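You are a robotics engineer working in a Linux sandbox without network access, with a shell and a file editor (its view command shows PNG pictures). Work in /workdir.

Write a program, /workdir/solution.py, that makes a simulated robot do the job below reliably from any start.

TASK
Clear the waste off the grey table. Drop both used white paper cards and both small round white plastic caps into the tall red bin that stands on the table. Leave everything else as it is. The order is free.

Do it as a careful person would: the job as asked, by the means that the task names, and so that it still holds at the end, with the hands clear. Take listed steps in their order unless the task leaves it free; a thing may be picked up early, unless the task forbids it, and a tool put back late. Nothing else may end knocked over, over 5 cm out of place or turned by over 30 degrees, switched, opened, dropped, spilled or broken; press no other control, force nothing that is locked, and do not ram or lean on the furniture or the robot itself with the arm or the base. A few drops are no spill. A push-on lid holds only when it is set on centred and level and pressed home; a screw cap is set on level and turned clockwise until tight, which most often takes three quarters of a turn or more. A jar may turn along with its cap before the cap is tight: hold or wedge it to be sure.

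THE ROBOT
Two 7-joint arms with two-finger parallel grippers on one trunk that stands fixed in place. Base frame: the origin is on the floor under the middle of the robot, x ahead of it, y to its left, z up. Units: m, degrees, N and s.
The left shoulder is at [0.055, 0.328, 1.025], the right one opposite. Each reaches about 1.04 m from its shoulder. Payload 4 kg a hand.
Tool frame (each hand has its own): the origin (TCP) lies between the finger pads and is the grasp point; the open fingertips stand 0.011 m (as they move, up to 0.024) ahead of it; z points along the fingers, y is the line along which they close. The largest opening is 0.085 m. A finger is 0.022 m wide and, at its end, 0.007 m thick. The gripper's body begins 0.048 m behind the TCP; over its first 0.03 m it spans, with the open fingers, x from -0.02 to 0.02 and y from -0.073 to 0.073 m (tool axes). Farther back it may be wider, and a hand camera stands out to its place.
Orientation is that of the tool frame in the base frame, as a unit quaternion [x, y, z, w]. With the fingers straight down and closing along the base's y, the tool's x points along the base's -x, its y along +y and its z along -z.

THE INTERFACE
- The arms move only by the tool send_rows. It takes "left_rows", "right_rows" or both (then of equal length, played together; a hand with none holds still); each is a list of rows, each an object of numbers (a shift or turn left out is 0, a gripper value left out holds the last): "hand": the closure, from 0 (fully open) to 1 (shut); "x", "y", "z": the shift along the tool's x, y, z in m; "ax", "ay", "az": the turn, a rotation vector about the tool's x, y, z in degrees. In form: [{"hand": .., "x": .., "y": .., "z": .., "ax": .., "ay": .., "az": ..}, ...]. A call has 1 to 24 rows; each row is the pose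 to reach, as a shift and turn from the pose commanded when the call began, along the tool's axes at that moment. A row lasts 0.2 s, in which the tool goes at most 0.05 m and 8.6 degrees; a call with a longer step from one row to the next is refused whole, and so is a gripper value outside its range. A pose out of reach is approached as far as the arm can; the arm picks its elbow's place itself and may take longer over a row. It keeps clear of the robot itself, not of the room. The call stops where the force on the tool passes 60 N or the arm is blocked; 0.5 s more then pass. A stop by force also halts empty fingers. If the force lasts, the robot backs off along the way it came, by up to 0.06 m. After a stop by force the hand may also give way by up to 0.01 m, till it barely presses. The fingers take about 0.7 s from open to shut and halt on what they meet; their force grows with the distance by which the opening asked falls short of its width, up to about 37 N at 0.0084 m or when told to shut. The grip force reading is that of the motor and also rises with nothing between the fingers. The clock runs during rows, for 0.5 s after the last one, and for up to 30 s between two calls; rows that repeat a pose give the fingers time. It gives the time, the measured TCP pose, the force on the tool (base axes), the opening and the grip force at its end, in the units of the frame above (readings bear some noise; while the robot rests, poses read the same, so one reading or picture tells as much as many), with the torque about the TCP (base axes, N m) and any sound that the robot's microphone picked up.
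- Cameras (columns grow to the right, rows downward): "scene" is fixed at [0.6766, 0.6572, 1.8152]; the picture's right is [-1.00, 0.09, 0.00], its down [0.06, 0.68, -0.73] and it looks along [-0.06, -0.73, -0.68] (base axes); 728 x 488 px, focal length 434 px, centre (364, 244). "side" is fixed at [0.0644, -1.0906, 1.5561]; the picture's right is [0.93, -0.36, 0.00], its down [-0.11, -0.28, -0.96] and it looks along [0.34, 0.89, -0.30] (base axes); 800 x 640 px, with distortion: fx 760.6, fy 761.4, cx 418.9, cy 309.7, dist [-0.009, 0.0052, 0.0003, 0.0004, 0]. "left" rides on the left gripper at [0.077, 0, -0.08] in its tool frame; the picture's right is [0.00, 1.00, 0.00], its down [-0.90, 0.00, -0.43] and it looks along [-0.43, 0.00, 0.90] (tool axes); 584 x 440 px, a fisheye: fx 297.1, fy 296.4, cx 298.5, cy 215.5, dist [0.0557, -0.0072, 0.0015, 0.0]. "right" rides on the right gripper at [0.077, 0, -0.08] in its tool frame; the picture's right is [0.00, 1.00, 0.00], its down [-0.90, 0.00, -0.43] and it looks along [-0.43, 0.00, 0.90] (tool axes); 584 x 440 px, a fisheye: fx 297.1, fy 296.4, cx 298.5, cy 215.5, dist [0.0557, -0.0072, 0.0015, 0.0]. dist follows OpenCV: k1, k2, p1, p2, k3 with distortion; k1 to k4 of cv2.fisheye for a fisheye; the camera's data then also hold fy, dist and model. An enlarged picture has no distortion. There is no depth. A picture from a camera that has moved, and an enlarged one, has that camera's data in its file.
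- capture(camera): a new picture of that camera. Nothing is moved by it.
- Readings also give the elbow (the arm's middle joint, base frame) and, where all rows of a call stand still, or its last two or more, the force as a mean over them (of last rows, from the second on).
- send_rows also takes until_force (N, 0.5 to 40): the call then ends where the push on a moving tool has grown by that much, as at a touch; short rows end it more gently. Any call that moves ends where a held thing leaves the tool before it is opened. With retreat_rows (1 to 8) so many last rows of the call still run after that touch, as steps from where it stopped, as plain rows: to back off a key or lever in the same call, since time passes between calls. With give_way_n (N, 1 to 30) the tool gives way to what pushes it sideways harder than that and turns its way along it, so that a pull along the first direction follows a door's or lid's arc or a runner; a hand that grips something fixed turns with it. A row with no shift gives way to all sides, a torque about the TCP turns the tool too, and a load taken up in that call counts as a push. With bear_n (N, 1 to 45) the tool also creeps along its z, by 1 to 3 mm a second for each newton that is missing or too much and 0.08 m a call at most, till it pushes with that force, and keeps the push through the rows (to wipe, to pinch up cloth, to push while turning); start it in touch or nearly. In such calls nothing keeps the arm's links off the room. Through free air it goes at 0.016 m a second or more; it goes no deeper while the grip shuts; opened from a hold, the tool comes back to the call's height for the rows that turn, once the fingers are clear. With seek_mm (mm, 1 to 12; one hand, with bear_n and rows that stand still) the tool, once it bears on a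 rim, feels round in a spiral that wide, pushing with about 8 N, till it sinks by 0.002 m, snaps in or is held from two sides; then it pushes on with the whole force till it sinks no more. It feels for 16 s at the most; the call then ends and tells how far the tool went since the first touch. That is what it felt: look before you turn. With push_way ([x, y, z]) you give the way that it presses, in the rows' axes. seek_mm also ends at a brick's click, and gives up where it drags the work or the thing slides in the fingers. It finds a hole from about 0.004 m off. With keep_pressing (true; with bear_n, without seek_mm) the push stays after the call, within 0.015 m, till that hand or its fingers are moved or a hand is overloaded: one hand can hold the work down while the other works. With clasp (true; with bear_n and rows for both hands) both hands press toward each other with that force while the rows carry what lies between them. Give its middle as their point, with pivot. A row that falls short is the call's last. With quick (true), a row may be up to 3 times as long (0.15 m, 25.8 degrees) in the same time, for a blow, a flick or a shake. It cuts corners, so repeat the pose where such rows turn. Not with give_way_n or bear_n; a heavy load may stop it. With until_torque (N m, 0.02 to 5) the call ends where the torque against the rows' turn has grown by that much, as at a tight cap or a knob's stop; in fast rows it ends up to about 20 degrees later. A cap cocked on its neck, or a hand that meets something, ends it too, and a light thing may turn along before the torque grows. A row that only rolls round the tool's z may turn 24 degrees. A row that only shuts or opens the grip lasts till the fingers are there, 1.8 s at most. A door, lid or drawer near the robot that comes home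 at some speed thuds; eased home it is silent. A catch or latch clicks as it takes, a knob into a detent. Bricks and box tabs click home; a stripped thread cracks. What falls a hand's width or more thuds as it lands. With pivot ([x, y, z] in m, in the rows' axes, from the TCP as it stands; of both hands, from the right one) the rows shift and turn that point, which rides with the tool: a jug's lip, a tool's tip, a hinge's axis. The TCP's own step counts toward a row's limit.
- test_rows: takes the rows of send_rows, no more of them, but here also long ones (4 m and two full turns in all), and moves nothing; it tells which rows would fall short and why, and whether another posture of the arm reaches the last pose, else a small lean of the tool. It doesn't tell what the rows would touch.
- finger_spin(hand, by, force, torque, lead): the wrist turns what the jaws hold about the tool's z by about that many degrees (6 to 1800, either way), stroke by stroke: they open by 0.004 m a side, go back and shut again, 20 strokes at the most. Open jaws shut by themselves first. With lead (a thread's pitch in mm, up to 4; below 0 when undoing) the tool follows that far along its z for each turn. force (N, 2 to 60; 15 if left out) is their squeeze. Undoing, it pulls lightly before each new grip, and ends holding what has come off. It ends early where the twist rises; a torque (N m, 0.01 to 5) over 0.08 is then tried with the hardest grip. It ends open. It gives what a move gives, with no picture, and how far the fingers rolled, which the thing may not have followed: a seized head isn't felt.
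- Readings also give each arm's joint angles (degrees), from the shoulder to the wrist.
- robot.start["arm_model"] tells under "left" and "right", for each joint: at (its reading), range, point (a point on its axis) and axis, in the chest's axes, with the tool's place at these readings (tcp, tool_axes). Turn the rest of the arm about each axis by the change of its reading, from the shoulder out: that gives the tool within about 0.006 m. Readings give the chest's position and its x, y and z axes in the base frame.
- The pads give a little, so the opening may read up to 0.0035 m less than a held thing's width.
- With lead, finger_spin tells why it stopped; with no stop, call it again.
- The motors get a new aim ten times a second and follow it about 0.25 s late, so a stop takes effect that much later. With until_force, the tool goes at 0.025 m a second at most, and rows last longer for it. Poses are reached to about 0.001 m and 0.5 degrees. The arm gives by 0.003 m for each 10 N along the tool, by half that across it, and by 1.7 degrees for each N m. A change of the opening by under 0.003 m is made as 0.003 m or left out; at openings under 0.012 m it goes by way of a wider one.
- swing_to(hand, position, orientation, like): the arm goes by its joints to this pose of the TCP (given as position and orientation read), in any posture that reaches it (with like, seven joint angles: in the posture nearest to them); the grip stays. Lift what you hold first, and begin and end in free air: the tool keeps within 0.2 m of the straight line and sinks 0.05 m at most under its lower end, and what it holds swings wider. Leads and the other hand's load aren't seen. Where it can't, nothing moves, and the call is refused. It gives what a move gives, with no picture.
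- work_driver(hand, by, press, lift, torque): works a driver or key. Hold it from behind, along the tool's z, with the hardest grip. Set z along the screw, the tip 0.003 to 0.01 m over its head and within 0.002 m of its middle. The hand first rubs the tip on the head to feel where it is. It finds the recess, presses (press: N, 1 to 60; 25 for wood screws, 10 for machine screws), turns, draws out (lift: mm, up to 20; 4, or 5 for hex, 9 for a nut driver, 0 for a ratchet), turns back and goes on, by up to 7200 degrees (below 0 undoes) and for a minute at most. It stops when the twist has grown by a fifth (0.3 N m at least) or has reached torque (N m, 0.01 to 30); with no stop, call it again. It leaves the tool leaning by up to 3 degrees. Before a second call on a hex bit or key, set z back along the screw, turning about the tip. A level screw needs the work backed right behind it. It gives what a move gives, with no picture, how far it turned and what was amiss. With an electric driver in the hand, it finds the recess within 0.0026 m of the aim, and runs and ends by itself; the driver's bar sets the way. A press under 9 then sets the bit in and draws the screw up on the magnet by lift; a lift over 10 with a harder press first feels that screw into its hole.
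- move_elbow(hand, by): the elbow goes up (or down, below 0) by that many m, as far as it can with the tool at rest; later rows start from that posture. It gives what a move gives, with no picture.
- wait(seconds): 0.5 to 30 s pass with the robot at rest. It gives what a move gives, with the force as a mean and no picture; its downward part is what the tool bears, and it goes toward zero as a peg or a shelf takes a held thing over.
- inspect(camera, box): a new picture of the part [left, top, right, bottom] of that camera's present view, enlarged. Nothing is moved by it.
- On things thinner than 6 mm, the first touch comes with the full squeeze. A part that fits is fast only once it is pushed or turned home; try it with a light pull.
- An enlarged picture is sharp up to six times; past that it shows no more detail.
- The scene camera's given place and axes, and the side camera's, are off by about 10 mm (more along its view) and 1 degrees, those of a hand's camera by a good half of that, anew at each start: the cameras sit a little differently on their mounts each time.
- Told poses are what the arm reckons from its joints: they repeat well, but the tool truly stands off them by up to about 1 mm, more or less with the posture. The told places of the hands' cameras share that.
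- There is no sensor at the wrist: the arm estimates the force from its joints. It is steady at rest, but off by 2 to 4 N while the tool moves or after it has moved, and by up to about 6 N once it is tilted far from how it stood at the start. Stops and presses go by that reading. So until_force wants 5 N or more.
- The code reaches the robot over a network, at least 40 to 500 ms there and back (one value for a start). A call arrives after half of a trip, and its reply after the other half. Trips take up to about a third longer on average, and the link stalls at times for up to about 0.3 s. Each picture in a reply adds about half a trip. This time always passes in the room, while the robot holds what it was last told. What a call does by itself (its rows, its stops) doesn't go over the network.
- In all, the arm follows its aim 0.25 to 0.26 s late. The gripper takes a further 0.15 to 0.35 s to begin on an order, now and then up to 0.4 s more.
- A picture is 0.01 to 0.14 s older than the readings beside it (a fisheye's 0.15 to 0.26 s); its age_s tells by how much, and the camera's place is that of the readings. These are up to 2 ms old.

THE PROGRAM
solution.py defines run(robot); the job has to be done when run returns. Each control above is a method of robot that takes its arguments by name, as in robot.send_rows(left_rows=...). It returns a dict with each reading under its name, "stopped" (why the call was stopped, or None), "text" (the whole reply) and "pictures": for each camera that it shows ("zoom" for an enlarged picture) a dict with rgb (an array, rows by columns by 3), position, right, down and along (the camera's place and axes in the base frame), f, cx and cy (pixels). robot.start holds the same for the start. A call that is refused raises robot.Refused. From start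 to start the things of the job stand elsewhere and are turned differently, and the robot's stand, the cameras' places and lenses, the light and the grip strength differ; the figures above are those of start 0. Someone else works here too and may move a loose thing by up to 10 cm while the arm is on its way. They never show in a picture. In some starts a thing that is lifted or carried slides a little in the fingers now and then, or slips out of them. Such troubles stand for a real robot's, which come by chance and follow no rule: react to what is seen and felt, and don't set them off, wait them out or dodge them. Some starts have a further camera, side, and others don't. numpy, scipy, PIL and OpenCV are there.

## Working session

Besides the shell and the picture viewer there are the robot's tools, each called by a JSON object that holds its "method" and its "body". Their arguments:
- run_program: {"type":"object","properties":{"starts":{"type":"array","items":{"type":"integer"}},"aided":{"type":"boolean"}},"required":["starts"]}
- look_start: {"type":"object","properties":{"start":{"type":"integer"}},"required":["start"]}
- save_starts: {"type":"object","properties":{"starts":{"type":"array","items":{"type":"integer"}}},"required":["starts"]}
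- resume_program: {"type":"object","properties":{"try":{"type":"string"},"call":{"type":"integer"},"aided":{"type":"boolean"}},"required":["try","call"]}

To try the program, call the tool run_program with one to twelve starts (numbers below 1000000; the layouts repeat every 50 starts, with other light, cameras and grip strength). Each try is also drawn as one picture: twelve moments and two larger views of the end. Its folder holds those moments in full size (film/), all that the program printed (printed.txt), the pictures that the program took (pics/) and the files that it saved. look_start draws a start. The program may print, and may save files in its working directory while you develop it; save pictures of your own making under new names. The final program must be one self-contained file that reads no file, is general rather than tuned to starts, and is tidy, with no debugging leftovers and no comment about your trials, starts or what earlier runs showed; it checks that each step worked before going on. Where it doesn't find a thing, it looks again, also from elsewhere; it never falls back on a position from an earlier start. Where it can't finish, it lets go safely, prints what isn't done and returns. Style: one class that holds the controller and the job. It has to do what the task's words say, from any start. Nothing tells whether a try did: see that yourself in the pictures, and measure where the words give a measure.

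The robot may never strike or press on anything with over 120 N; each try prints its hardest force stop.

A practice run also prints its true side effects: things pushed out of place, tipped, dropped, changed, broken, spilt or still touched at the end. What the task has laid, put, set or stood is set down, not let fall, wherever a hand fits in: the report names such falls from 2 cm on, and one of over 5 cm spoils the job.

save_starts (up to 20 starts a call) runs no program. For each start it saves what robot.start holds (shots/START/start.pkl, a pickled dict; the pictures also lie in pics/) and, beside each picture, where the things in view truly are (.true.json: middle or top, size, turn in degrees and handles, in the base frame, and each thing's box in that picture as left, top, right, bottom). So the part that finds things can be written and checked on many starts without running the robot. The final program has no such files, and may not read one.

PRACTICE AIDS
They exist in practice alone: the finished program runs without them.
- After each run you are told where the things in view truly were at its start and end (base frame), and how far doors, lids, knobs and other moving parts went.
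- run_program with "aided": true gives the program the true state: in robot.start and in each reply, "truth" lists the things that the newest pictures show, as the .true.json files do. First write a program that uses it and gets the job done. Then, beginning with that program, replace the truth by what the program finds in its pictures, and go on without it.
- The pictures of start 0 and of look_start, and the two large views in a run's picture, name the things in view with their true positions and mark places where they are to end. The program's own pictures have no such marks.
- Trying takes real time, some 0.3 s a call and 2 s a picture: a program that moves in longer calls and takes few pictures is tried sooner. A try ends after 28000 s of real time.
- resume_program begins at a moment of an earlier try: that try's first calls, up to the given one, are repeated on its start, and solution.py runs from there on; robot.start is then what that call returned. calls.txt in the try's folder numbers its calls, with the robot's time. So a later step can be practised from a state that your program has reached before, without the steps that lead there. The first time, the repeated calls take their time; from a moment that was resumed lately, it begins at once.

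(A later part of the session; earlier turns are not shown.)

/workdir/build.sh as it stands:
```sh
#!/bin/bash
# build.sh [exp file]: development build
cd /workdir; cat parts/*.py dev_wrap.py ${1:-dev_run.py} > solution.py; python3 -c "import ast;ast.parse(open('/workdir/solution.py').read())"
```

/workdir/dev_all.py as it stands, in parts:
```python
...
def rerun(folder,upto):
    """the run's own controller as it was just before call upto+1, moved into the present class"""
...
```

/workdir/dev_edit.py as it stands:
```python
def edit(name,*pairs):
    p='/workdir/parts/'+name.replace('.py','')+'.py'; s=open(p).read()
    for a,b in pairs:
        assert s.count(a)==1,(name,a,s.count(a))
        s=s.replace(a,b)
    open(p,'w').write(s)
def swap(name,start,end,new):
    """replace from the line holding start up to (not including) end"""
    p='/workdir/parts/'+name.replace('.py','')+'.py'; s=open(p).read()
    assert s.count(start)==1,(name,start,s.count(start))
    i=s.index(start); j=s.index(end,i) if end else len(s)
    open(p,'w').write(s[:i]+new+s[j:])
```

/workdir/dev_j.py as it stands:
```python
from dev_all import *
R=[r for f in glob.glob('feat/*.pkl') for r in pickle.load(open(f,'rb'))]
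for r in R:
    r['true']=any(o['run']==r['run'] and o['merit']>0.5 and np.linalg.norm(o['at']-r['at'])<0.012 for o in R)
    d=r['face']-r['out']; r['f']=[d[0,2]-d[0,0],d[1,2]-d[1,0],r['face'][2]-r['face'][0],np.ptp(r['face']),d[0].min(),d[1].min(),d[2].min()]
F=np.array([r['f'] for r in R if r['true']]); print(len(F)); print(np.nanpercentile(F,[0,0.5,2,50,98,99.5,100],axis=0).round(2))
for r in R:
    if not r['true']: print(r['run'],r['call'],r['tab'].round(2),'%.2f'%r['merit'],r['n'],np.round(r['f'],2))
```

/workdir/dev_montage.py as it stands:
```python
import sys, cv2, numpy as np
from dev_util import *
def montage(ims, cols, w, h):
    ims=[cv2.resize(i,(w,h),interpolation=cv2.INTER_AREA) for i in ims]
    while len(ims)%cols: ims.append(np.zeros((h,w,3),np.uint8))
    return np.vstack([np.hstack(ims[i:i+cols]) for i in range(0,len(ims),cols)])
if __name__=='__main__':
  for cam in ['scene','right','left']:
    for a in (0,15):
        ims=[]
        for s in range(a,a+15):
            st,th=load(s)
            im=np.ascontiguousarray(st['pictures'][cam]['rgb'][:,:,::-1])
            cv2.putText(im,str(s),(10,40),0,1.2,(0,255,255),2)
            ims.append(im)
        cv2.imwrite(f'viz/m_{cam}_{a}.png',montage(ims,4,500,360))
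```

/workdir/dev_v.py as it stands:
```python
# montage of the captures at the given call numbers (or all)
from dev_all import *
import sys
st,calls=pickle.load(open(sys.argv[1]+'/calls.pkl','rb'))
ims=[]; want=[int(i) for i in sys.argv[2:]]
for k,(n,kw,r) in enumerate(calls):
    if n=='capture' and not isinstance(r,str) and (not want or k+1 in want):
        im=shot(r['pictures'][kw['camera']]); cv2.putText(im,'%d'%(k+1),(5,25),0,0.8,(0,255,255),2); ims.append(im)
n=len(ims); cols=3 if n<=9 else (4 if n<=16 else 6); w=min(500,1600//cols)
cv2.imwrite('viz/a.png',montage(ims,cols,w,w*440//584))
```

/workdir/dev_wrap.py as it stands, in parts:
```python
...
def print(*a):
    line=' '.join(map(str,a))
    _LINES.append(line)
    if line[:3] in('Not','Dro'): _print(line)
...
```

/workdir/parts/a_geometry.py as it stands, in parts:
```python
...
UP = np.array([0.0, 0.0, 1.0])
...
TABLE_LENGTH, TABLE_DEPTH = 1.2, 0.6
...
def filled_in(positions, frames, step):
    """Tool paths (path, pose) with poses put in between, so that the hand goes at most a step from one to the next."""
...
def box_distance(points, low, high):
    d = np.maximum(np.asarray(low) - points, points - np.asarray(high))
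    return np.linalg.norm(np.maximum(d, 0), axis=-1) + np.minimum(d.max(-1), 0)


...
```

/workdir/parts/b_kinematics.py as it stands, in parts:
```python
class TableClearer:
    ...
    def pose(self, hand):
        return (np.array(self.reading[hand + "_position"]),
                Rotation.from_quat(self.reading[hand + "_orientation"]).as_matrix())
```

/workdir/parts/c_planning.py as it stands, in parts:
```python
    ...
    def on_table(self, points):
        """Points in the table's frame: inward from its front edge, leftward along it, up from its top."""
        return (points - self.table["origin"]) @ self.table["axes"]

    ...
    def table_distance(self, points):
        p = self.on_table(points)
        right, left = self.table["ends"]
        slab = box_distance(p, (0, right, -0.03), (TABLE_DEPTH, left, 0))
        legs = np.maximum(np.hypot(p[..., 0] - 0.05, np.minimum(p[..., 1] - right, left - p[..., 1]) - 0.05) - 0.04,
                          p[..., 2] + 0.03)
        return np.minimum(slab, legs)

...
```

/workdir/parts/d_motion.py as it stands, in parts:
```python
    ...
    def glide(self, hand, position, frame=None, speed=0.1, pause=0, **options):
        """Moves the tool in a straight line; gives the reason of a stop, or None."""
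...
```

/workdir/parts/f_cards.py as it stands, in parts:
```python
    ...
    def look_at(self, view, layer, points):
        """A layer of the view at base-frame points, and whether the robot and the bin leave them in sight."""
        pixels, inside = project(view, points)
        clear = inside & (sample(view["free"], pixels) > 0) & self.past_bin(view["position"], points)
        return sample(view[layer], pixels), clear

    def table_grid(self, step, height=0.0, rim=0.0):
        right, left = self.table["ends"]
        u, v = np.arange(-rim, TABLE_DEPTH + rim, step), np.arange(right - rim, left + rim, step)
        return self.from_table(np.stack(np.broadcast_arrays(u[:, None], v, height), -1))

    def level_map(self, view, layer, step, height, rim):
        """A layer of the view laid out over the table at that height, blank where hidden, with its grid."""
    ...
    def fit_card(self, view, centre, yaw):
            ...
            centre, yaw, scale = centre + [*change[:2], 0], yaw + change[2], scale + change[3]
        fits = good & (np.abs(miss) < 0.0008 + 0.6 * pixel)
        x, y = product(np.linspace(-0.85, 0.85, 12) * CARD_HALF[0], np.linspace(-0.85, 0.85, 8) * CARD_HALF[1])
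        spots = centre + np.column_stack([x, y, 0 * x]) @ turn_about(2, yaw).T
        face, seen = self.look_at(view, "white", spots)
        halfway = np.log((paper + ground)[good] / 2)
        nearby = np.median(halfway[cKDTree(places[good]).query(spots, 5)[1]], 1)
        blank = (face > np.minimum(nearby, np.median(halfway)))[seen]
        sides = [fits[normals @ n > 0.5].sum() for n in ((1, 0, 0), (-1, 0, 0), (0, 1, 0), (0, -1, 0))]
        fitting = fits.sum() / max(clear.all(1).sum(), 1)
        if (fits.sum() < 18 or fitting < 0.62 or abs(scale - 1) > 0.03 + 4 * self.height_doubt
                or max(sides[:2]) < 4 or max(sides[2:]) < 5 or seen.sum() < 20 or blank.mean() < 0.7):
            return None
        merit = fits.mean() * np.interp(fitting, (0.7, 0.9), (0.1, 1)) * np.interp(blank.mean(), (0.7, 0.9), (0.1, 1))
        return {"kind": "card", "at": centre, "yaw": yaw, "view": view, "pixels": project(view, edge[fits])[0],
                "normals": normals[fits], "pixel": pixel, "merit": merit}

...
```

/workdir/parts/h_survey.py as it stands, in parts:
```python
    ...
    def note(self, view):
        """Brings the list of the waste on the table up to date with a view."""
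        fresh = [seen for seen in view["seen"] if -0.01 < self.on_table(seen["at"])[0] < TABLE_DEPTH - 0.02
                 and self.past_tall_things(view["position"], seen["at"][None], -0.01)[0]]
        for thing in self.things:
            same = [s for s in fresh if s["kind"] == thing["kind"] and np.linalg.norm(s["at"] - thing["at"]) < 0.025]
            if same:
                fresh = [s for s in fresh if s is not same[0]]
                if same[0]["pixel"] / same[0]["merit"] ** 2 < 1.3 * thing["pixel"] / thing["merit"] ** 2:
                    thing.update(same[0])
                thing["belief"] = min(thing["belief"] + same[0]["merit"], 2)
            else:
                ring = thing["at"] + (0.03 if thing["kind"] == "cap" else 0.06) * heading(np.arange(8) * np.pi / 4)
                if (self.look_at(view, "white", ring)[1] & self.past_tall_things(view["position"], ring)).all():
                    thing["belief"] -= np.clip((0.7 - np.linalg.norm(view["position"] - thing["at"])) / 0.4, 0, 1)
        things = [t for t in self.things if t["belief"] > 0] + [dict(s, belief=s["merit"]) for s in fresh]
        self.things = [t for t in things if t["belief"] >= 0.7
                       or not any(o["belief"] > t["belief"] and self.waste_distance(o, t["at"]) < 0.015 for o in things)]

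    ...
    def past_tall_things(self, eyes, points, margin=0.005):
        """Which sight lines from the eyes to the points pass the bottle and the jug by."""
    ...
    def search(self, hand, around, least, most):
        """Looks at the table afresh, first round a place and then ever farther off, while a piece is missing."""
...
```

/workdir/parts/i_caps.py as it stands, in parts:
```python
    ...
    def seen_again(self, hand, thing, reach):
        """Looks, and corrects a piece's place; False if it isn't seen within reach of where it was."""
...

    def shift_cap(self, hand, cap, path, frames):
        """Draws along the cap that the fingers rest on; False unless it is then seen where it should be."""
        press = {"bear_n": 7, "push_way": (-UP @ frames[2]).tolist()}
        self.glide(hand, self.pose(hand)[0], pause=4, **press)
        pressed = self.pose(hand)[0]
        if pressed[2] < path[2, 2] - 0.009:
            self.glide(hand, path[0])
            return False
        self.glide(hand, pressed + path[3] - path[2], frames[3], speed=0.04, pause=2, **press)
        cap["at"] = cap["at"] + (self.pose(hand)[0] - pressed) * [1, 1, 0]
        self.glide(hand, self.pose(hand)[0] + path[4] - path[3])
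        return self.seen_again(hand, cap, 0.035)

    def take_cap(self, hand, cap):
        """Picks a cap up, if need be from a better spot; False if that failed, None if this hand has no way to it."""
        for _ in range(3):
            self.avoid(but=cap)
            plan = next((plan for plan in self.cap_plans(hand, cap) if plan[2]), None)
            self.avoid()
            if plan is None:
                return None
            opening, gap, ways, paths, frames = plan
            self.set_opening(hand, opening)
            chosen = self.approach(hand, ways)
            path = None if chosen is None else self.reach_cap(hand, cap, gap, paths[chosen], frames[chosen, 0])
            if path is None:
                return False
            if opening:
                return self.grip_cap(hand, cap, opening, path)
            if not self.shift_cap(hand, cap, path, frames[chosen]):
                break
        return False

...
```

```bash
cd /workdir && python3 - <<'E'
from dev_edit import *
edit('f_cards',
("""        sides = [fits""","""        inner, outer = (self.look_at(view, "log", (edge + s * outward)[good])[0] for s in (-0.006, 0.006))
        bluish = np.median((inner - outer) @ [-1, 0, 1]) > 0.1
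        sides = [fits"""),
("""        if (fits.sum() < 18 or fitting < 0.62 or abs(scale - 1) > 0.03 + 4 * self.height_doubt
""","""        if (fits.sum() < 18 or fitting < 0.62 or abs(scale - 1) > 0.03 + 4 * self.height_doubt or bluish
"""),
("""        merit = fits.mean() * np.interp(fitting, (0.7, 0.9), (0.1, 1)) * np.interp(blank.mean(), (0.7, 0.9), (0.1, 1))
""","""        merit = np.interp(fits.mean(), (0.45, 0.6, 1), (0.2, 0.6, 1))
        merit *= np.interp([fitting, blank.mean()], (0.7, 0.9), (0.1, 1)).prod()
"""))
edit('h_survey',
("""        fresh = [seen for seen in view["seen"] if -0.01 < self.on_table(seen["at"])[0] < TABLE_DEPTH - 0.02
                 and self.past_tall_things(view["position"], seen["at"][None], -0.01)[0]]
""","""        fresh = [seen for seen in view["seen"] if self.table_distance(seen["at"] + 0.02 * self.table["axes"][:, 0]) < 0.01
                 and self.past_tall_things(view["position"], seen["at"][None], -0.01)[0]]
"""))
E
grep -n "fresh = \[seen" -A1 parts/h_survey.py; mv feat feat0; (timeout 570 python3 dev_f8.py runs/025_* runs/024_* runs/023_start61 runs/023_start[12]?1 > /tmp/a.txt 2>&1 &  timeout 570 python3 dev_f8.py runs/017_* runs/016_* runs/018_start5[0346-9] > /tmp/b.txt 2>&1; wait; cat /tmp/a.txt /tmp/b.txt | tail -n 3); python3 dev_j.py | awk 'NR==1 || (NR>8)' | cut -c1-48 | awk 'NR==1 || $(NF-2)>0.15 || $5>0.15'
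```

```text
26:        fresh = [seen for seen in view["seen"] if self.table_distance(seen["at"] + 0.02 * self.table["axes"][:, 0]) < 0.01
27-                 and self.past_tall_things(view["position"], seen["at"][None], -0.01)[0]]
664
016_start23 22 [0.33 0.04] 0.03 21 [-0.06 -0.22 
016_start23 198 [0.39 0.14] 0.21 23 [-0.07 -0.07
025_start351 57 [0.43 0.13] 0.20 19 [-0.06 -0.04
025_start351 159 [0.02 0.88] 0.02 18 [-0.18 -0.2
025_start351 170 [-0.    0.88] 0.09 21 [-0.21 -0
017_start25 16 [0.39 0.14] 0.02 18 [-0.13 -0.15 
017_start25 108 [0.32 1.07] 0.04 18 [-0.07 -0.26
017_start25 194 [0.31 1.24] 0.03 22 [-0.14 -0.16
017_start25 194 [0.28 1.26] 0.12 22 [-0.16 -0.19
018_start50 191 [0.31 1.24] 0.03 22 [-0.09 -0.09
018_start58 38 [0.25 1.26] 0.20 18 [-0.44  0.09 
018_start58 58 [0.06 0.79] 0.02 19 [-0.09 -0.09 
025_start68 10 [0.41 0.31] 0.23 26 [-0.2  -0.19 
023_start251 166 [0.27 1.12] 0.18 19 [0.15 0.22 
023_start251 211 [0.23 1.23] 0.08 22 [-0.08 -0.0
023_start251 215 [0.45 0.13] 0.10 24 [-0.8  -0.3
023_start251 215 [0.44 0.1 ] 0.20 21 [-0.23 -0.6
025_start301 192 [0.02 0.88] 0.02 19 [-0.2  -0.2
025_start69 27 [0.22 1.26] 0.18 20 [-0.62 -0.58 
025_start69 166 [0.24 1.01] 0.17 19 [-0.09 -0.22
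023_start201 181 [0.27 1.12] 0.20 18 [0.17 0.21 
017_start29 6 [0.07 0.86] 0.06 31 [-0.15 -0.13 -
017_start29 21 [0.49 0.32] 0.06 28 [-0.2  -0.2  
017_start29 111 [0.32 1.11] 0.05 20 [-0.03 -0.16
016_start22 13 [0.34 1.26] 0.16 22 [-0.33 -0.14 
016_start22 37 [0.25 0.98] 0.31 23 [-0.25 -0.35 
016_start22 192 [0.49 0.37] 0.02 18 [-0.14 -0.15
016_start17 23 [ 0.35 -0.05] 0.07 29 [-0.18 -0.1
016_start20 6 [0.2  1.13] 0.06 28 [-0.22 -0.28  
016_start20 105 [0.01 0.85] 0.06 21 [-0.08 -0.08
016_start20 116 [0.01 0.85] 0.12 28 [-0.15 -0.11
016_start20 190 [0.32 0.45] 0.03 21 [ 0.09  0.05
025_start70 6 [0.2  1.13] 0.08 31 [-0.18 -0.16 -
025_start70 101 [0.01 0.85] 0.06 20 [-0.03 -0.04
025_start70 226 [0.39 0.12] 0.09 20 [-0.08 -0.11
024_start62 8 [0.07 0.8 ] 0.30 33 [-0.1  -0.08 -
024_start62 81 [0.07 0.28] 0.02 20 [-0.09 -0.08 
018_start59 31 [0.06 0.83] 0.05 25 [-0.03 -0.07 
018_start59 161 [0.32 0.98] 0.13 19 [-0.16 -0.17
018_start54 80 [0.4  0.47] 0.03 24 [-0.18 -0.18 
024_start66 48 [0.04 0.87] 0.02 18 [-0.09 -0.03 
024_start66 51 [0.04 0.86] 0.06 20 [-0.04 -0.05 
024_start64 163 [0.02 0.74] 0.21 20 [-0.07 -0.09
023_start61 115 [0.22 0.52] 0.07 29 [-0.11 -0.09
```

```bash
cd /workdir && python3 - <<'E'
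from dev_edit import *
edit('h_survey',
("""        fresh = [seen for seen in view["seen"] if self.table_distance(seen["at"] + 0.02 * self.table["axes"][:, 0]) < 0.01
                 and self.past_tall_things(view["position"], seen["at"][None], -0.01)[0]]
""","""        right, left = self.table["ends"]
        fresh = [seen for seen in view["seen"]
                 if box_distance(self.on_table(seen["at"])[:2], (-0.01, right), (TABLE_DEPTH - 0.02, left)) < 0
                 and self.past_tall_things(view["position"], seen["at"][None], -0.01)[0]]
"""))
E
cat > dev_f9.py <<'E'
from dev_all import *
import sys,re
for f in sys.argv[1:]:
    n=int(re.search(r'feel_table call=(\d+)',open(f+'/trace.txt').read()).group(1))
    T=rerun(f,n+1); b=T.on_table(T.tall_things[0][0]); j=T.on_table(T.tall_things[1][0])
    print(f[5:],'%.3f %.3f|%.3f %.3f|%d'%(b[0],*(b[1]-T.table['ends'][:1]),*(j-b)[:2],T.felt),end='   ',flush=True)
E
(timeout 570 python3 dev_f9.py runs/025_* runs/024_* runs/023_start61 runs/023_start[12]?1 runs/022_start5[25] > /tmp/a.txt 2>&1 &  timeout 570 python3 dev_f9.py runs/017_* runs/016_* runs/018_start5[0346-9] > /tmp/b.txt 2>&1; wait; cat /tmp/a.txt /tmp/b.txt | sed 's/_start/:/g')
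```

```text
025:301 0.318 0.498|-0.183 -0.132|1   025:351 0.318 0.498|-0.183 -0.135|1   025:67 0.321 0.501|-0.183 -0.135|1   025:68 0.318 0.498|-0.183 -0.135|1   025:69 0.321 0.498|-0.186 -0.135|1   025:70 0.318 0.498|-0.183 -0.132|1   024:61 0.318 0.501|-0.183 -0.135|1   024:62 0.318 0.501|-0.183 -0.135|1   024:63 0.318 0.501|-0.183 -0.135|1   024:64 0.318 0.498|-0.180 -0.132|1   024:65 0.318 0.501|-0.183 -0.135|1   024:66 0.318 0.501|-0.183 -0.135|1   023:61 0.318 0.498|-0.183 -0.132|1   023:151 0.318 0.498|-0.183 -0.132|1   023:201 0.321 0.501|-0.186 -0.135|1   023:251 0.318 0.498|-0.183 -0.132|1   022:52 0.318 0.501|-0.183 -0.135|1   022:55 0.318 0.498|-0.183 -0.135|1   017:24 0.318 0.498|-0.183 -0.132|1   017:25 0.318 0.501|-0.183 -0.135|1   017:26 0.321 0.498|-0.186 -0.135|1   017:27 0.321 0.504|-0.186 -0.138|1   017:28 0.318 0.501|-0.183 -0.132|1   017:29 0.321 0.501|-0.183 -0.135|1   016:15 0.318 0.504|-0.183 -0.135|1   016:17 0.318 0.498|-0.183 -0.135|1   016:18 0.318 0.501|-0.183 -0.135|1   016:20 0.318 0.501|-0.183 -0.138|1   016:21 0.318 0.498|-0.183 -0.135|1   016:22 0.318 0.498|-0.183 -0.135|1   016:23 0.321 0.498|-0.183 -0.135|1   018:50 0.318 0.498|-0.183 -0.135|1   018:53 0.318 0.501|-0.183 -0.135|1   018:54 0.321 0.498|-0.186 -0.132|1   018:56 0.318 0.501|-0.183 -0.135|1   018:57 0.321 0.498|-0.183 -0.135|1   018:58 0.318 0.498|-0.183 -0.132|1   018:59 0.318 0.504|-0.183 -0.135|1   
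```

```bash
cd /workdir && ./build.sh; grep -v " wait" runs/025_start301/trace.txt | awk '/\[119 /,/\[172 /' | cut -c1-140; python3 dev_v.py runs/025_start301 126 133 138 146 153 158
```

```text
  [119 send_rows] t=285 p=[0.749, -0.004, 1.361] F=[0.2, 1.1, -1.7] op=0.0000  
  [120 swing_to] REFUSED it found no way there; nothing moved
  [121 swing_to] t=287 p=[0.865, -0.231, 1.325] F=[0.8, 1.6, -1.9] op=0.0000  
  [122 swing_to] t=290 p=[0.835, -0.284, 0.955] F=[1.4, 1.0, 0.3] op=0.0000  
seen_again call=124 t=291 cpu=0.3 [[0.854, -0.23]] -> True 
  [125 send_rows] t=294 p=[0.839, -0.273, 0.916] F=[1.7, 2.0, -0.1] op=0.0000  
seen_again call=127 t=295 cpu=0.3 [[0.854, -0.23]] -> True 
  [128 send_rows] t=299 p=[0.844, -0.262, 0.878] F=[0.5, 0.8, -0.3] op=0.0000  
  [129 send_rows] t=301 p=[0.844, -0.262, 0.876] F=[-0.6, 0.4, 6.5] op=0.0000  
  [130 send_rows] t=305 p=[0.924, -0.234, 0.861] F=[-2.1, -0.9, 6.0] op=0.0000  
  [131 send_rows] t=306 p=[0.912, -0.246, 0.913] F=[0.9, 1.4, -1.3] op=0.0000  
seen_again call=133 t=308 cpu=0.3 [[0.934, -0.201]] -> False 
take_cap call=133 t=308 cpu=7.1 [[0.934, -0.201]] -> False 
  [134 send_rows] t=310 p=[0.912, -0.247, 0.913] F=[0.9, 1.4, -1.2] op=0.0000  
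  [135 swing_to] t=313 p=[0.838, -0.227, 1.13] F=[1.4, 0.9, -0.4] op=0.0000  
  [136 swing_to] t=316 p=[0.733, -0.316, 1.131] F=[0.7, 0.8, -1.4] op=0.0000  
search call=138 t=317 cpu=3.9  -> None [('card', [0.53, -0.01], 2.0), ('card', [0.496, 0.157], 2.0), ('cap', [0.871, -0.209], 1.0)]
  [140 send_rows] t=324 p=[0.733, -0.318, 1.13] F=[0.4, 1.1, -0.9] op=0.0000  
  [141 swing_to] t=329 p=[0.819, -0.394, 1.062] F=[1.5, 2.2, -1.8] op=0.0000  
  [142 swing_to] t=332 p=[0.875, -0.23, 0.957] F=[1.1, 1.3, 0.2] op=0.0000  
seen_again call=144 t=333 cpu=0.3 [[0.871, -0.209]] -> False 
  [145 send_rows] t=336 p=[0.879, -0.224, 0.918] F=[0.5, 0.9, 0.1] op=0.0000  
seen_again call=147 t=337 cpu=0.2 [[0.871, -0.209]] -> False 
  [148 send_rows] t=341 p=[0.882, -0.215, 0.879] F=[0.9, 1.6, 0.6] op=0.0000  
  [149 send_rows] t=343 p=[0.882, -0.215, 0.878] F=[-0.2, 1.1, 6.6] op=0.0000  
  [150 send_rows] t=348 p=[0.855, -0.353, 0.869] F=[2.4, 1.3, 3.7] op=0.0000  
  [151 send_rows] t=350 p=[0.848, -0.363, 0.925] F=[2.1, 2.4, -1.6] op=0.0000  
seen_again call=153 t=351 cpu=0.3 [[0.844, -0.347]] -> False 
take_cap call=153 t=351 cpu=2.6 [[0.844, -0.347]] -> False 
  [154 send_rows] t=353 p=[0.848, -0.363, 0.924] F=[2.0, 2.4, -1.6] op=0.0000  
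  [155 swing_to] t=356 p=[0.799, -0.362, 1.157] F=[0.6, 1.7, -2.4] op=0.0000  
  [156 swing_to] t=358 p=[0.74, -0.273, 1.14] F=[1.2, -0.2, -1.2] op=0.0000  
search call=158 t=360 cpu=4.2  -> None [('card', [0.53, -0.01], 2.0), ('card', [0.496, 0.157], 2.0), ('cap', [0.856, -0.314], 1.0)]
  [160 send_rows] t=367 p=[0.74, -0.273, 1.14] F=[1.2, -0.3, -1.3] op=0.0663  
  [161 swing_to] t=370 p=[0.79, -0.363, 1.092] F=[-0.2, 3.2, -1.2] op=0.0659  
  [162 swing_to] t=374 p=[0.818, -0.378, 0.924] F=[2.0, 0.9, -0.7] op=0.0663  
seen_again call=164 t=376 cpu=0.4 [[0.857, -0.315]] -> True 
  [165 send_rows] t=378 p=[0.836, -0.351, 0.894] F=[0.5, 0.6, -1.0] op=0.0659  
seen_again call=167 t=380 cpu=0.3 [[0.857, -0.315]] -> True 
  [168 send_rows] t=383 p=[0.851, -0.325, 0.867] F=[-0.1, 1.0, -0.4] op=0.0663  
  [169 send_rows] t=385 p=[0.851, -0.325, 0.868] F=[-0.1, 1.1, -0.5] op=0.0376  
  [170 send_rows] t=387 p=[0.82, -0.38, 0.924] F=[1.6, -0.2, -0.6] op=0.0376  
take_cap call=170 t=387 cpu=1.1 [[0.857, -0.315]] -> True 
  [171 swing_to] t=391 p=[0.851, -0.354, 1.011] F=[0.4, 0.5, -0.8] op=0.0376  
  [173 swing_to] t=393 p=[0.889, -0.3, 1.166] F=[1.2, 0.7, -1.8] op=0.0376  
  [175 swing_to] t=396 p=[0.895, -0.23, 1.3] F=[1.4, 0.4, -2.7] op=0.0376  
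  [177 swing_to] t=398 p=[0.858, -0.142, 1.37] F=[0.1, 2.4, -1.9] op=0.0376  
  [179 swing_to] t=401 p=[0.749, -0.004, 1.34] F=[1.2, -0.4, -0.7] op=0.0376  
  [181 send_rows] t=404 p=[0.75, -0.004, 1.302] F=[0.4, 2.6, -1.3] op=0.0376  
  [183 send_rows] t=407 p=[0.75, -0.004, 1.302] F=[0.0, 1.9, -1.3] op=0.0604 thud 
  [185 send_rows] t=410 p=[0.75, -0.004, 1.302] F=[0.0, 1.8, -1.2] op=0.0000  
  [186 send_rows] t=412 p=[0.75, -0.004, 1.362] F=[-1.1, 0.4, -1.4] op=0.0000  
bin_load call=186 t=412 cpu=2.9  -> True 
  [188 send_rows] t=417 p=[0.749, -0.004, 1.362] F=[-1.0, 0.3, -1.4] op=0.0000  
  [189 swing_to] t=420 p=[0.355, 0.313, 1.261] F=[2.2, 1.1, 0.9] op=0.0000  
  [190 swing_to] t=423 p=[0.508, 0.157, 0.915] F=[0.6, 0.8, 0.1] op=0.0000  
seen_again call=192 t=424 cpu=0.3 [[0.496, 0.156]] -> True 
  [193 send_rows] t=427 p=[0.508, 0.157, 0.916] F=[0.7, 0.6, 0.1] op=0.0749  
  [194 send_rows] t=429 p=[0.507, 0.156, 0.864] F=[0.2, 0.6, 0.9] op=0.0749  
  [195 send_rows] t=431 p=[0.508, 0.157, 0.856] F=[0.2, 0.7, 3.1] op=0.0752  stopped in row 8 (right hand): the force on the tool changed by
  [198 send_rows] t=436 p=[0.486, 0.158, 0.856] F=[2.4, -0.2, 7.6] op=0.0760  
  [199 send_rows] t=438 p=[0.484, 0.158, 0.91] F=[0.8, 0.3, -0.4] op=0.0749  
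  [200 send_rows] t=440 p=[0.484, 0.158, 0.909] F=[0.9, 0.3, -0.5] op=0.0000  
seen_again call=202 t=441 cpu=0.2 [[0.475, 0.158]] -> True 
drag_card call=202 t=441 cpu=3.7 [[0.475, 0.158]] -> True 
  [203 send_rows] t=444 p=[0.484, 0.158, 0.909] F=[0.8, 0.3, -0.5] op=0.0348  
  [204 swing_to] t=448 p=[0.54, -0.029, 0.978] F=[-0.5, 0.9, -2.3] op=0.0348  
  [205 swing_to] t=453 p=[0.369, 0.132, 0.901] F=[1.6, 0.8, -1.4] op=0.0348  
  [206 send_rows] t=454 p=[0.368, 0.131, 0.842] F=[2.0, 1.8, -2.2] op=0.0348  
  [207 send_rows] t=458 p=[0.418, 0.145, 0.841] F=[0.3, 1.1, -1.0] op=0.0348  
  [208 send_rows] t=460 p=[0.418, 0.145, 0.841] F=[1.1, 1.0, -0.2] op=0.0025  
  [209 send_rows] t=461 p=[0.416, 0.146, 0.911] F=[0.6, 1.3, -1.7] op=0.0025  
take_card call=209 t=461 cpu=4.1 [[0.475, 0.158]] -> True 
  [210 swing_to] t=466 p=[0.456, 0.18, 0.992] F=[0.7, 0.5, -2.2] op=0.0025  
  [212 swing_to] t=470 p=[0.518, 0.207, 1.161] F=[0.9, 1.4, -1.6] op=0.0025  
  [214 swing_to] t=474 p=[0.577, 0.192, 1.316] F=[0.9, 1.4, -1.9] op=0.0025  
  [216 swing_to] t=478 p=[0.634, 0.128, 1.405] F=[0.1, 1.5, -2.9] op=0.0025  
  [218 swing_to] t=482 p=[0.712, -0.027, 1.391] F=[0.8, 1.1, -1.4] op=0.0025  
  [220 send_rows] t=486 p=[0.712, -0.027, 1.341] F=[1.5, 1.0, -1.1] op=0.0025  
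  [222 send_rows] t=489 p=[0.713, -0.027, 1.341] F=[1.5, 1.1, -1.2] op=0.0600 thud, thud 
  [224 send_rows] t=493 p=[0.713, -0.027, 1.341] F=[1.5, 1.1, -1.2] op=0.0000  
  [225 send_rows] t=495 p=[0.713, -0.028, 1.4] F=[0.3, 1.5, -1.1] op=0.0000  
bin_load call=225 t=495 cpu=3.3  -> True 
  [227 send_rows] t=499 p=[0.713, -0.028, 1.4] F=[0.4, 1.5, -1.1] op=0.0000  
  [228 swing_to] t=503 p=[0.435, 0.016, 1.348] F=[0.8, 1.6, -1.4] op=0.0000  
  [229 swing_to] t=507 p=[0.53, 0.002, 0.916] F=[0.2, 1.2, 0.3] op=0.0000  
seen_again call=231 t=509 cpu=0.3 [[0.53, -0.01]] -> True 
  [232 send_rows] t=512 p=[0.529, 0.002, 0.916] F=[0.3, 1.2, 0.4] op=0.0756  
  [233 send_rows] t=513 p=[0.529, 0.002, 0.864] F=[0.7, 0.8, 0.8] op=0.0756  
  [234 send_rows] t=516 p=[0.529, 0.002, 0.856] F=[-0.4, 0.6, 1.2] op=0.0756  stopped in row 8 (right hand): the force on the tool changed b
  [237 send_rows] t=521 p=[0.478, 0.001, 0.856] F=[3.1, 0.6, 6.9] op=0.0768  
  [238 send_rows] t=522 p=[0.475, 0.001, 0.897] F=[0.1, 0.1, -2.5] op=0.0756  stopped in row 3 (right hand): the held thing left the tool; t
  [239 send_rows] t=524 p=[0.478, 0.001, 0.916] F=[0.9, 1.2, -0.8] op=0.0756  
  [240 send_rows] t=526 p=[0.478, 0.001, 0.916] F=[0.9, 1.1, -0.8] op=0.0000  
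seen_again call=242 t=527 cpu=0.3 [[0.474, -0.009]] -> True 
drag_card call=242 t=527 cpu=3.2 [[0.474, -0.009]] -> True 
  [243 send_rows] t=530 p=[0.478, 0.001, 0.916] F=[0.9, 1.2, -0.8] op=0.0348  
  [244 swing_to] t=534 p=[0.526, 0.244, 1.023] F=[1.4, 1.7, -2.0] op=0.0348  
  [245 swing_to] t=537 p=[0.486, 0.28, 1.204] F=[1.5, 3.0, -1.8] op=0.0348  
  [246 swing_to] t=540 p=[0.468, 0.162, 0.98] F=[1.0, 1.4, -1.2] op=0.0348  
  [247 swing_to] t=543 p=[0.369, -0.024, 0.902] F=[1.3, 1.5, -1.7] op=0.0348  
  [248 send_rows] t=545 p=[0.369, -0.024, 0.841] F=[0.4, 0.9, 0.4] op=0.0348  
  [249 send_rows] t=548 p=[0.418, -0.037, 0.841] F=[-1.5, 1.1, 0.3] op=0.0348  
  [250 send_rows] t=550 p=[0.418, -0.037, 0.841] F=[-1.5, 1.0, 0.5] op=0.0025  
  [251 send_rows] t=552 p=[0.418, -0.037, 0.912] F=[-0.2, 0.7, -3.1] op=0.0025  
take_card call=251 t=552 cpu=3.5 [[0.474, -0.009]] -> True 
  [252 swing_to] t=555 p=[0.4, -0.06, 0.978] F=[0.4, -0.1, -1.1] op=0.0025  
  [254 swing_to] t=559 p=[0.392, -0.087, 1.129] F=[0.6, 2.1, -1.7] op=0.0025  
  [256 swing_to] t=561 p=[0.424, -0.1, 1.277] F=[0.3, 2.0, -1.9] op=0.0025  
  [258 swing_to] t=564 p=[0.512, -0.078, 1.354] F=[-0.3, 1.3, -2.6] op=0.0025  
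  [260 swing_to] t=567 p=[0.705, -0.001, 1.346] F=[0.3, 2.0, -1.8] op=0.0025  
  [262 send_rows] t=571 p=[0.704, -0.0, 1.299] F=[-0.2, 1.1, -2.7] op=0.0025  
  [264 send_rows] t=574 p=[0.704, -0.0, 1.298] F=[-0.1, 1.0, -2.6] op=0.0604 thud 
  [266 send_rows] t=577 p=[0.704, -0.0, 1.298] F=[-0.2, 1.1, -2.7] op=0.0000  
  [267 send_rows] t=579 p=[0.704, 0.0, 1.358] F=[-1.4, 0.3, -1.3] op=0.0000  
bin_load call=267 t=579 cpu=2.2  -> True 
  [268 send_rows] t=580 p=[0.704, 0.0, 1.358] F=[-1.5, 0.3, -1.5] op=0.0000  
  [269 swing_to] t=584 p=[0.548, 0.062, 1.325] F=[0.6, 0.0, -1.0] op=0.0000  
  [270 swing_to] t=586 p=[0.506, -0.029, 1.164] F=[0.6, 2.1, -1.6] op=0.0000  
  [273 swing_to] t=594 p=[0.515, 0.01, 1.153] F=[-0.2, 1.0, -1.8] op=0.0000  
  [274 swing_to] t=598 p=[0.51, 0.047, 1.134] F=[-0.4, 0.8, -1.5] op=0.0000  
  [277 swing_to] t=605 p=[0.513, -0.241, 1.314] F=[-0.3, 1.2, -0.9] op=0.0000  
  [278 swing_to] t=607 p=[0.667, -0.29, 1.086] F=[1.1, 2.3, -0.2] op=0.0000  
search call=280 t=609 cpu=7.9  -> None []
  [281 swing_to] t=617 p=[0.437, -0.488, 1.185] F=[0.5, -0.3, -0.3] op=0.0000  
  [282 swing_to] t=620 p=[0.15, -0.55, 1.149] F=[1.6, 1.1, -0.6] op=0.0000  
rest call=282 t=620 cpu=0.0  -> True 
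Dropped into the bin: 2 cards and 2 caps.
```

View /workdir/viz/a.png

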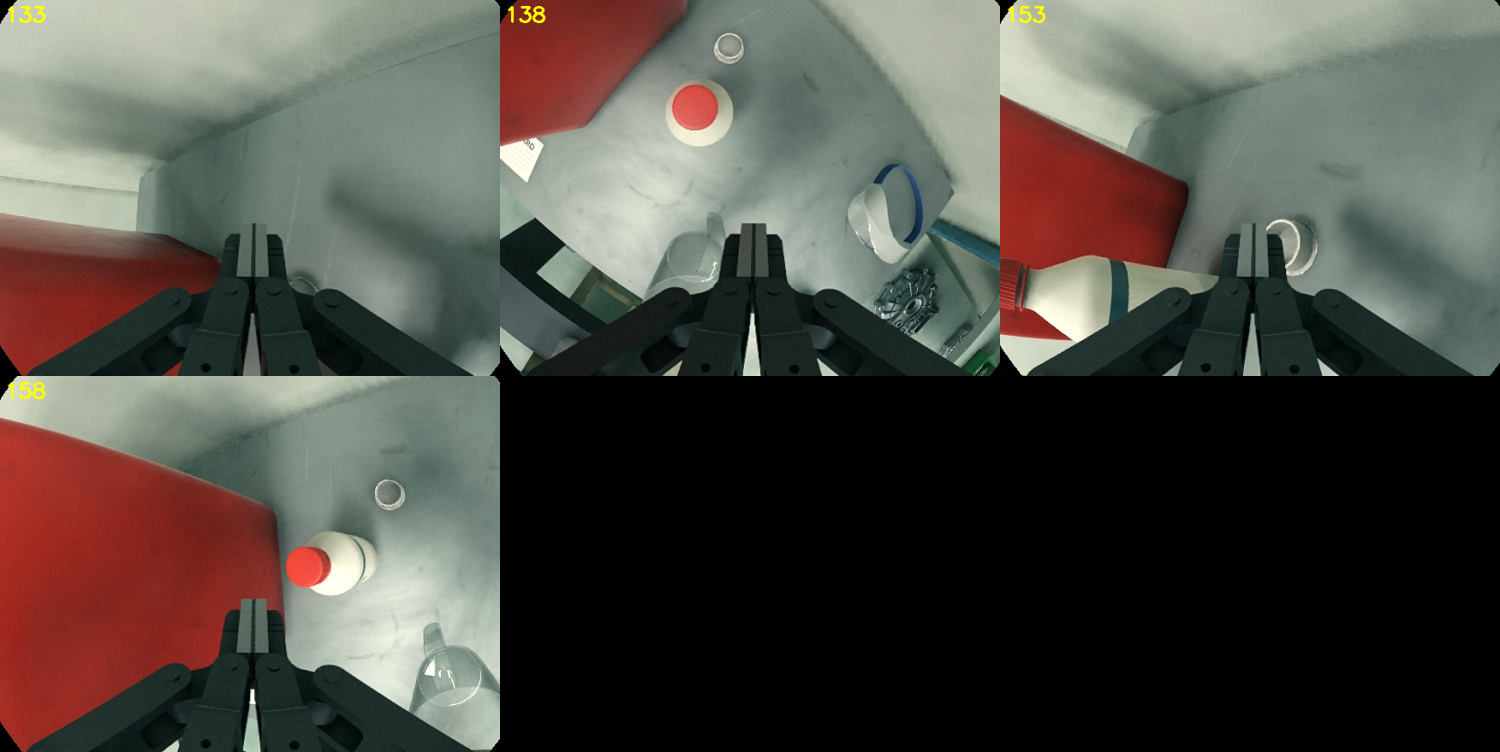

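```bash
cd /workdir && python3 - <<'E'
from dev_edit import *
swap('i_caps',"    def shift_cap(","    def take_cap(",'''    def shift_cap(self, hand, cap, path, frames):
        """Draws a cap along for as long as the fingers stay on its top; False unless it is then seen under them."""
        places, frames = filled_in(path[None, 2:4], frames[None, 2:4], 0.04)
        for place, frame in zip(places[0], frames[0]):
            here, axes = self.pose(hand)
            if here[2] > place[2] - 0.009:
                self.glide(hand, np.append(place[:2], here[2]), frame, speed=0.04, pause=3, bear_n=7,
                           push_way=(-UP @ axes).tolist())
        cap["at"] = cap["at"] + (self.pose(hand)[0] - path[2]) * [1, 1, 0]
        self.glide(hand, self.pose(hand)[0] + path[4] - path[3])
        return self.seen_again(hand, cap, 0.035)

''')
E
./build.sh
```

```text
(no output)
```

{"method": "run_program", "body": {"starts": [401,451,71,72,73,74]}}

```text
start 401: the program ran to its end; ended at 490 s after 241 calls; force stops 0; side effects: none; picture: runs/026_start401/film.png
truly, at the start (base frame, m): blanking cap middle [0.545, -0.151, 0.85], turned 119.0 degrees; scrap bin middle [0.761, 0.007, 1.05], turned -92.0 degrees; blanking cap middle [0.854, -0.23, 0.85], turned -24.0 degrees; route card middle [0.496, 0.156, 0.841], turned 2.0 degrees; route card middle [0.531, -0.01, 0.841], turned -86.0 degrees; measuring jug middle [0.6, -0.38, 0.912], turned 20.0 degrees; rubber stamp middle [0.561, 0.32, 0.879], turned -90.0 degrees; bottle cap middle [0.77, -0.25, 1.023], turned -90.0 degrees; ink pad middle [0.711, 0.3, 0.848], turned -180.0 degrees
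truly, at the end (base frame, m): blanking cap middle [0.82, -0.091, 0.854], turned -87.0 degrees; scrap bin middle [0.761, 0.007, 1.05], turned -92.0 degrees; blanking cap middle [0.773, 0.011, 0.854], turned -52.0 degrees; route card middle [0.708, 0.014, 0.858], turned 29.0 degrees; route card middle [0.673, -0.051, 0.852], turned -89.0 degrees
  [55 send_rows] t=130 p=[0.54, -0.156, 0.937] F=[0.9, -0.1, -1.3] op=0.0137  stopped in row 5 (right hand): the held thing left the tool; the commanded pose is now the
bin_load call=56 t=131 cpu=2.0  -> False 
search call=60 t=140 cpu=2.3  -> None [('card', [0.53, -0.009], 2.0), ('card', [0.495, 0.157], 2.0), ('cap', [0.853, -0.229], 0.8), ('cap', [0.541, -0.151], 0.9)]
  [166 swing_to] REFUSED it found no way there; nothing moved
  [185 swing_to] REFUSED it found no way there; nothing moved
  [186 swing_to] REFUSED it found no way there; nothing moved
  [187 swing_to] REFUSED it found no way there; nothing moved
search call=239 t=481 cpu=6.8  -> None [('card', [0.721, 0.37], 0.0)]
Dropped into the bin: 2 cards and 2 caps.

start 451: the program ran to its end; ended at 532 s after 231 calls; force stops 0; side effects: none; picture: runs/026_start451/film.png
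truly, at the start (base frame, m): blanking cap middle [0.545, -0.151, 0.85], turned 119.0 degrees; scrap bin middle [0.761, 0.007, 1.05], turned -92.0 degrees; blanking cap middle [0.854, -0.23, 0.85], turned -24.0 degrees; route card middle [0.496, 0.156, 0.841], turned 2.0 degrees; route card middle [0.531, -0.01, 0.841], turned -86.0 degrees; measuring jug middle [0.6, -0.38, 0.912], turned 20.0 degrees; rubber stamp middle [0.561, 0.32, 0.879], turned -90.0 degrees; bottle cap middle [0.77, -0.25, 1.023], turned -90.0 degrees; ink pad middle [0.711, 0.3, 0.848], turned -180.0 degrees
truly, at the end (base frame, m): blanking cap middle [0.698, 0.006, 0.854], turned -133.0 degrees; scrap bin middle [0.761, 0.007, 1.05], turned -92.0 degrees; blanking cap middle [0.847, 0.103, 0.854], turned -65.0 degrees; route card middle [0.803, -0.011, 0.845], turned 8.0 degrees; route card middle [0.777, -0.042, 0.848], turned -52.0 degrees
  [191 swing_to] REFUSED it found no way there; nothing moved
search call=229 t=523 cpu=6.7  -> None []
Dropped into the bin: 2 cards and 2 caps.

start 71: the program ran to its end; ended at 454 s after 198 calls; force stops 0; side effects: route card broken; picture: runs/026_start71/film.png
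truly, at the start (base frame, m): blanking cap middle [0.276, -0.883, 0.85], turned -57.0 degrees; scrap bin middle [0.6, -0.655, 1.05], turned -136.0 degrees; blanking cap middle [0.236, -0.716, 0.85], turned 28.0 degrees; route card middle [0.494, -0.326, 0.841], turned 104.0 degrees; route card middle [0.27, -0.574, 0.841], turned 9.0 degrees; bottle cap middle [0.332, -0.827, 1.023], turned -135.0 degrees; measuring jug middle [0.12, -0.799, 0.912], turned -25.0 degrees; gear oil bottle middle [0.332, -0.827, 0.934], turned -135.0 degrees
truly, at the end (base frame, m): blanking cap middle [0.504, -0.614, 0.864], turned 68.0 degrees; scrap bin middle [0.6, -0.656, 1.05], turned -136.0 degrees; blanking cap middle [0.537, -0.575, 0.854], turned -38.0 degrees; route card middle [0.625, -0.718, 0.845], turned -44.0 degrees; route card middle [0.569, -0.514, 0.907], turned -50.0 degrees; bottle cap middle [0.332, -0.827, 1.023], turned -135.0 degrees; measuring jug middle [0.12, -0.799, 0.912], turned -25.0 degrees; gear oil bottle middle [0.332, -0.827, 0.934], turned -135.0 degrees
search call=194 t=436 cpu=6.3  -> None []
Dropped into the bin: 2 cards and 2 caps.

start 72: the program ran to its end; ended at 393 s after 211 calls; force stops 0; side effects: none; picture: runs/026_start72/film.png
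truly, at the start (base frame, m): blanking cap middle [0.213, -0.579, 0.85], turned -66.0 degrees; scrap bin middle [0.547, -0.571, 1.05], turned 50.0 degrees; blanking cap middle [0.31, -0.659, 0.85], turned 16.0 degrees; route card middle [0.473, -0.305, 0.841], turned -161.0 degrees; route card middle [0.295, -0.496, 0.841], turned 64.0 degrees; measuring jug middle [0.156, -0.764, 0.912], turned -25.0 degrees; bottle cap middle [0.368, -0.792, 1.023], turned -135.0 degrees; gear oil bottle middle [0.368, -0.792, 0.934], turned -135.0 degrees; rusty washer middle [0.005, -0.928, 0.845], turned 135.0 degrees; scrap tin middle [-0.014, -0.933, 0.865], turned 135.0 degrees; rusty washer middle [-0.028, -0.919, 0.845], turned 135.0 degrees
truly, at the end (base frame, m): blanking cap middle [0.56, -0.453, 0.854], turned -82.0 degrees; scrap bin middle [0.547, -0.571, 1.05], turned 50.0 degrees; blanking cap middle [0.519, -0.596, 0.864], turned 143.0 degrees; route card middle [0.467, -0.579, 0.86], turned -84.0 degrees; route card middle [0.57, -0.526, 0.845], turned 150.0 degrees; measuring jug middle [0.156, -0.764, 0.912], turned -25.0 degrees; bottle cap middle [0.368, -0.792, 1.023], turned -135.0 degrees; gear oil bottle middle [0.368, -0.792, 0.934], turned -135.0 degrees; scrap tin middle [-0.014, -0.933, 0.865], turned 135.0 degrees
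take_card call=111 t=206 cpu=3.0 [[0.474, -0.305]] -> False 
search call=116 t=215 cpu=2.9  -> None [('card', [0.295, -0.496], 2.0), ('card', [0.492, -0.329], 1.0)]
search call=210 t=387 cpu=6.3  -> None []
Dropped into the bin: 2 cards and 2 caps.

start 73: the program ran to its end; ended at 371 s after 224 calls; force stops 0; side effects: none; picture: runs/026_start73/film.png
truly, at the start (base frame, m): blanking cap middle [0.595, -0.081, 0.85], turned 115.0 degrees; scrap bin middle [0.85, 0.069, 1.05], turned 81.0 degrees; blanking cap middle [0.785, -0.191, 0.85], turned 7.0 degrees; route card middle [0.53, 0.221, 0.841], turned -136.0 degrees; route card middle [0.567, 0.054, 0.841], turned 69.0 degrees; measuring jug middle [0.6, -0.43, 0.912], turned 20.0 degrees; rubber stamp middle [0.6, 0.368, 0.879], turned -90.0 degrees; bottle cap middle [0.77, -0.3, 1.023], turned -90.0 degrees
truly, at the end (base frame, m): blanking cap middle [0.755, 0.016, 0.863], turned -33.0 degrees; scrap bin middle [0.85, 0.069, 1.05], turned 81.0 degrees; blanking cap middle [0.907, -0.004, 0.854], turned -114.0 degrees; route card middle [0.811, 0.068, 0.845], turned 160.0 degrees; route card middle [0.945, 0.111, 0.845], turned -98.0 degrees
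take_card call=103 t=166 cpu=0.7 [[0.53, 0.221]] -> None 
take_card call=154 t=244 cpu=0.7 [[0.53, 0.221]] -> None 
search call=222 t=363 cpu=5.2  -> None []
Dropped into the bin: 2 cards and 2 caps.

start 74: the program ran to its end; ended at 416 s after 196 calls; force stops 0; side effects: none; picture: runs/026_start74/film.png
truly, at the start (base frame, m): blanking cap middle [0.718, -0.194, 0.85], turned -10.0 degrees; scrap bin middle [0.72, 0.02, 1.05], turned -180.0 degrees; blanking cap middle [0.439, -0.281, 0.85], turned -77.0 degrees; route card middle [0.438, 0.158, 0.841], turned -80.0 degrees; route card middle [0.478, -0.053, 0.841], turned -79.0 degrees; measuring jug middle [0.55, -0.48, 0.912], turned 20.0 degrees; rubber stamp middle [0.55, 0.29, 0.879], turned -90.0 degrees; bottle cap middle [0.72, -0.35, 1.023], turned -90.0 degrees; gear oil bottle middle [0.72, -0.35, 0.934], turned -90.0 degrees; ink pad middle [0.7, 0.27, 0.848], turned -180.0 degrees
truly, at the end (base frame, m): blanking cap middle [0.792, 0.091, 0.854], turned 93.0 degrees; scrap bin middle [0.72, 0.02, 1.05], turned -180.0 degrees; blanking cap middle [0.639, 0.001, 0.854], turned 96.0 degrees; route card middle [0.717, -0.034, 0.845], turned 100.0 degrees; route card middle [0.713, 0.019, 0.848], turned 67.0 degrees
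search call=194 t=407 cpu=5.6  -> None []
Dropped into the bin: 2 cards and 2 caps.
```

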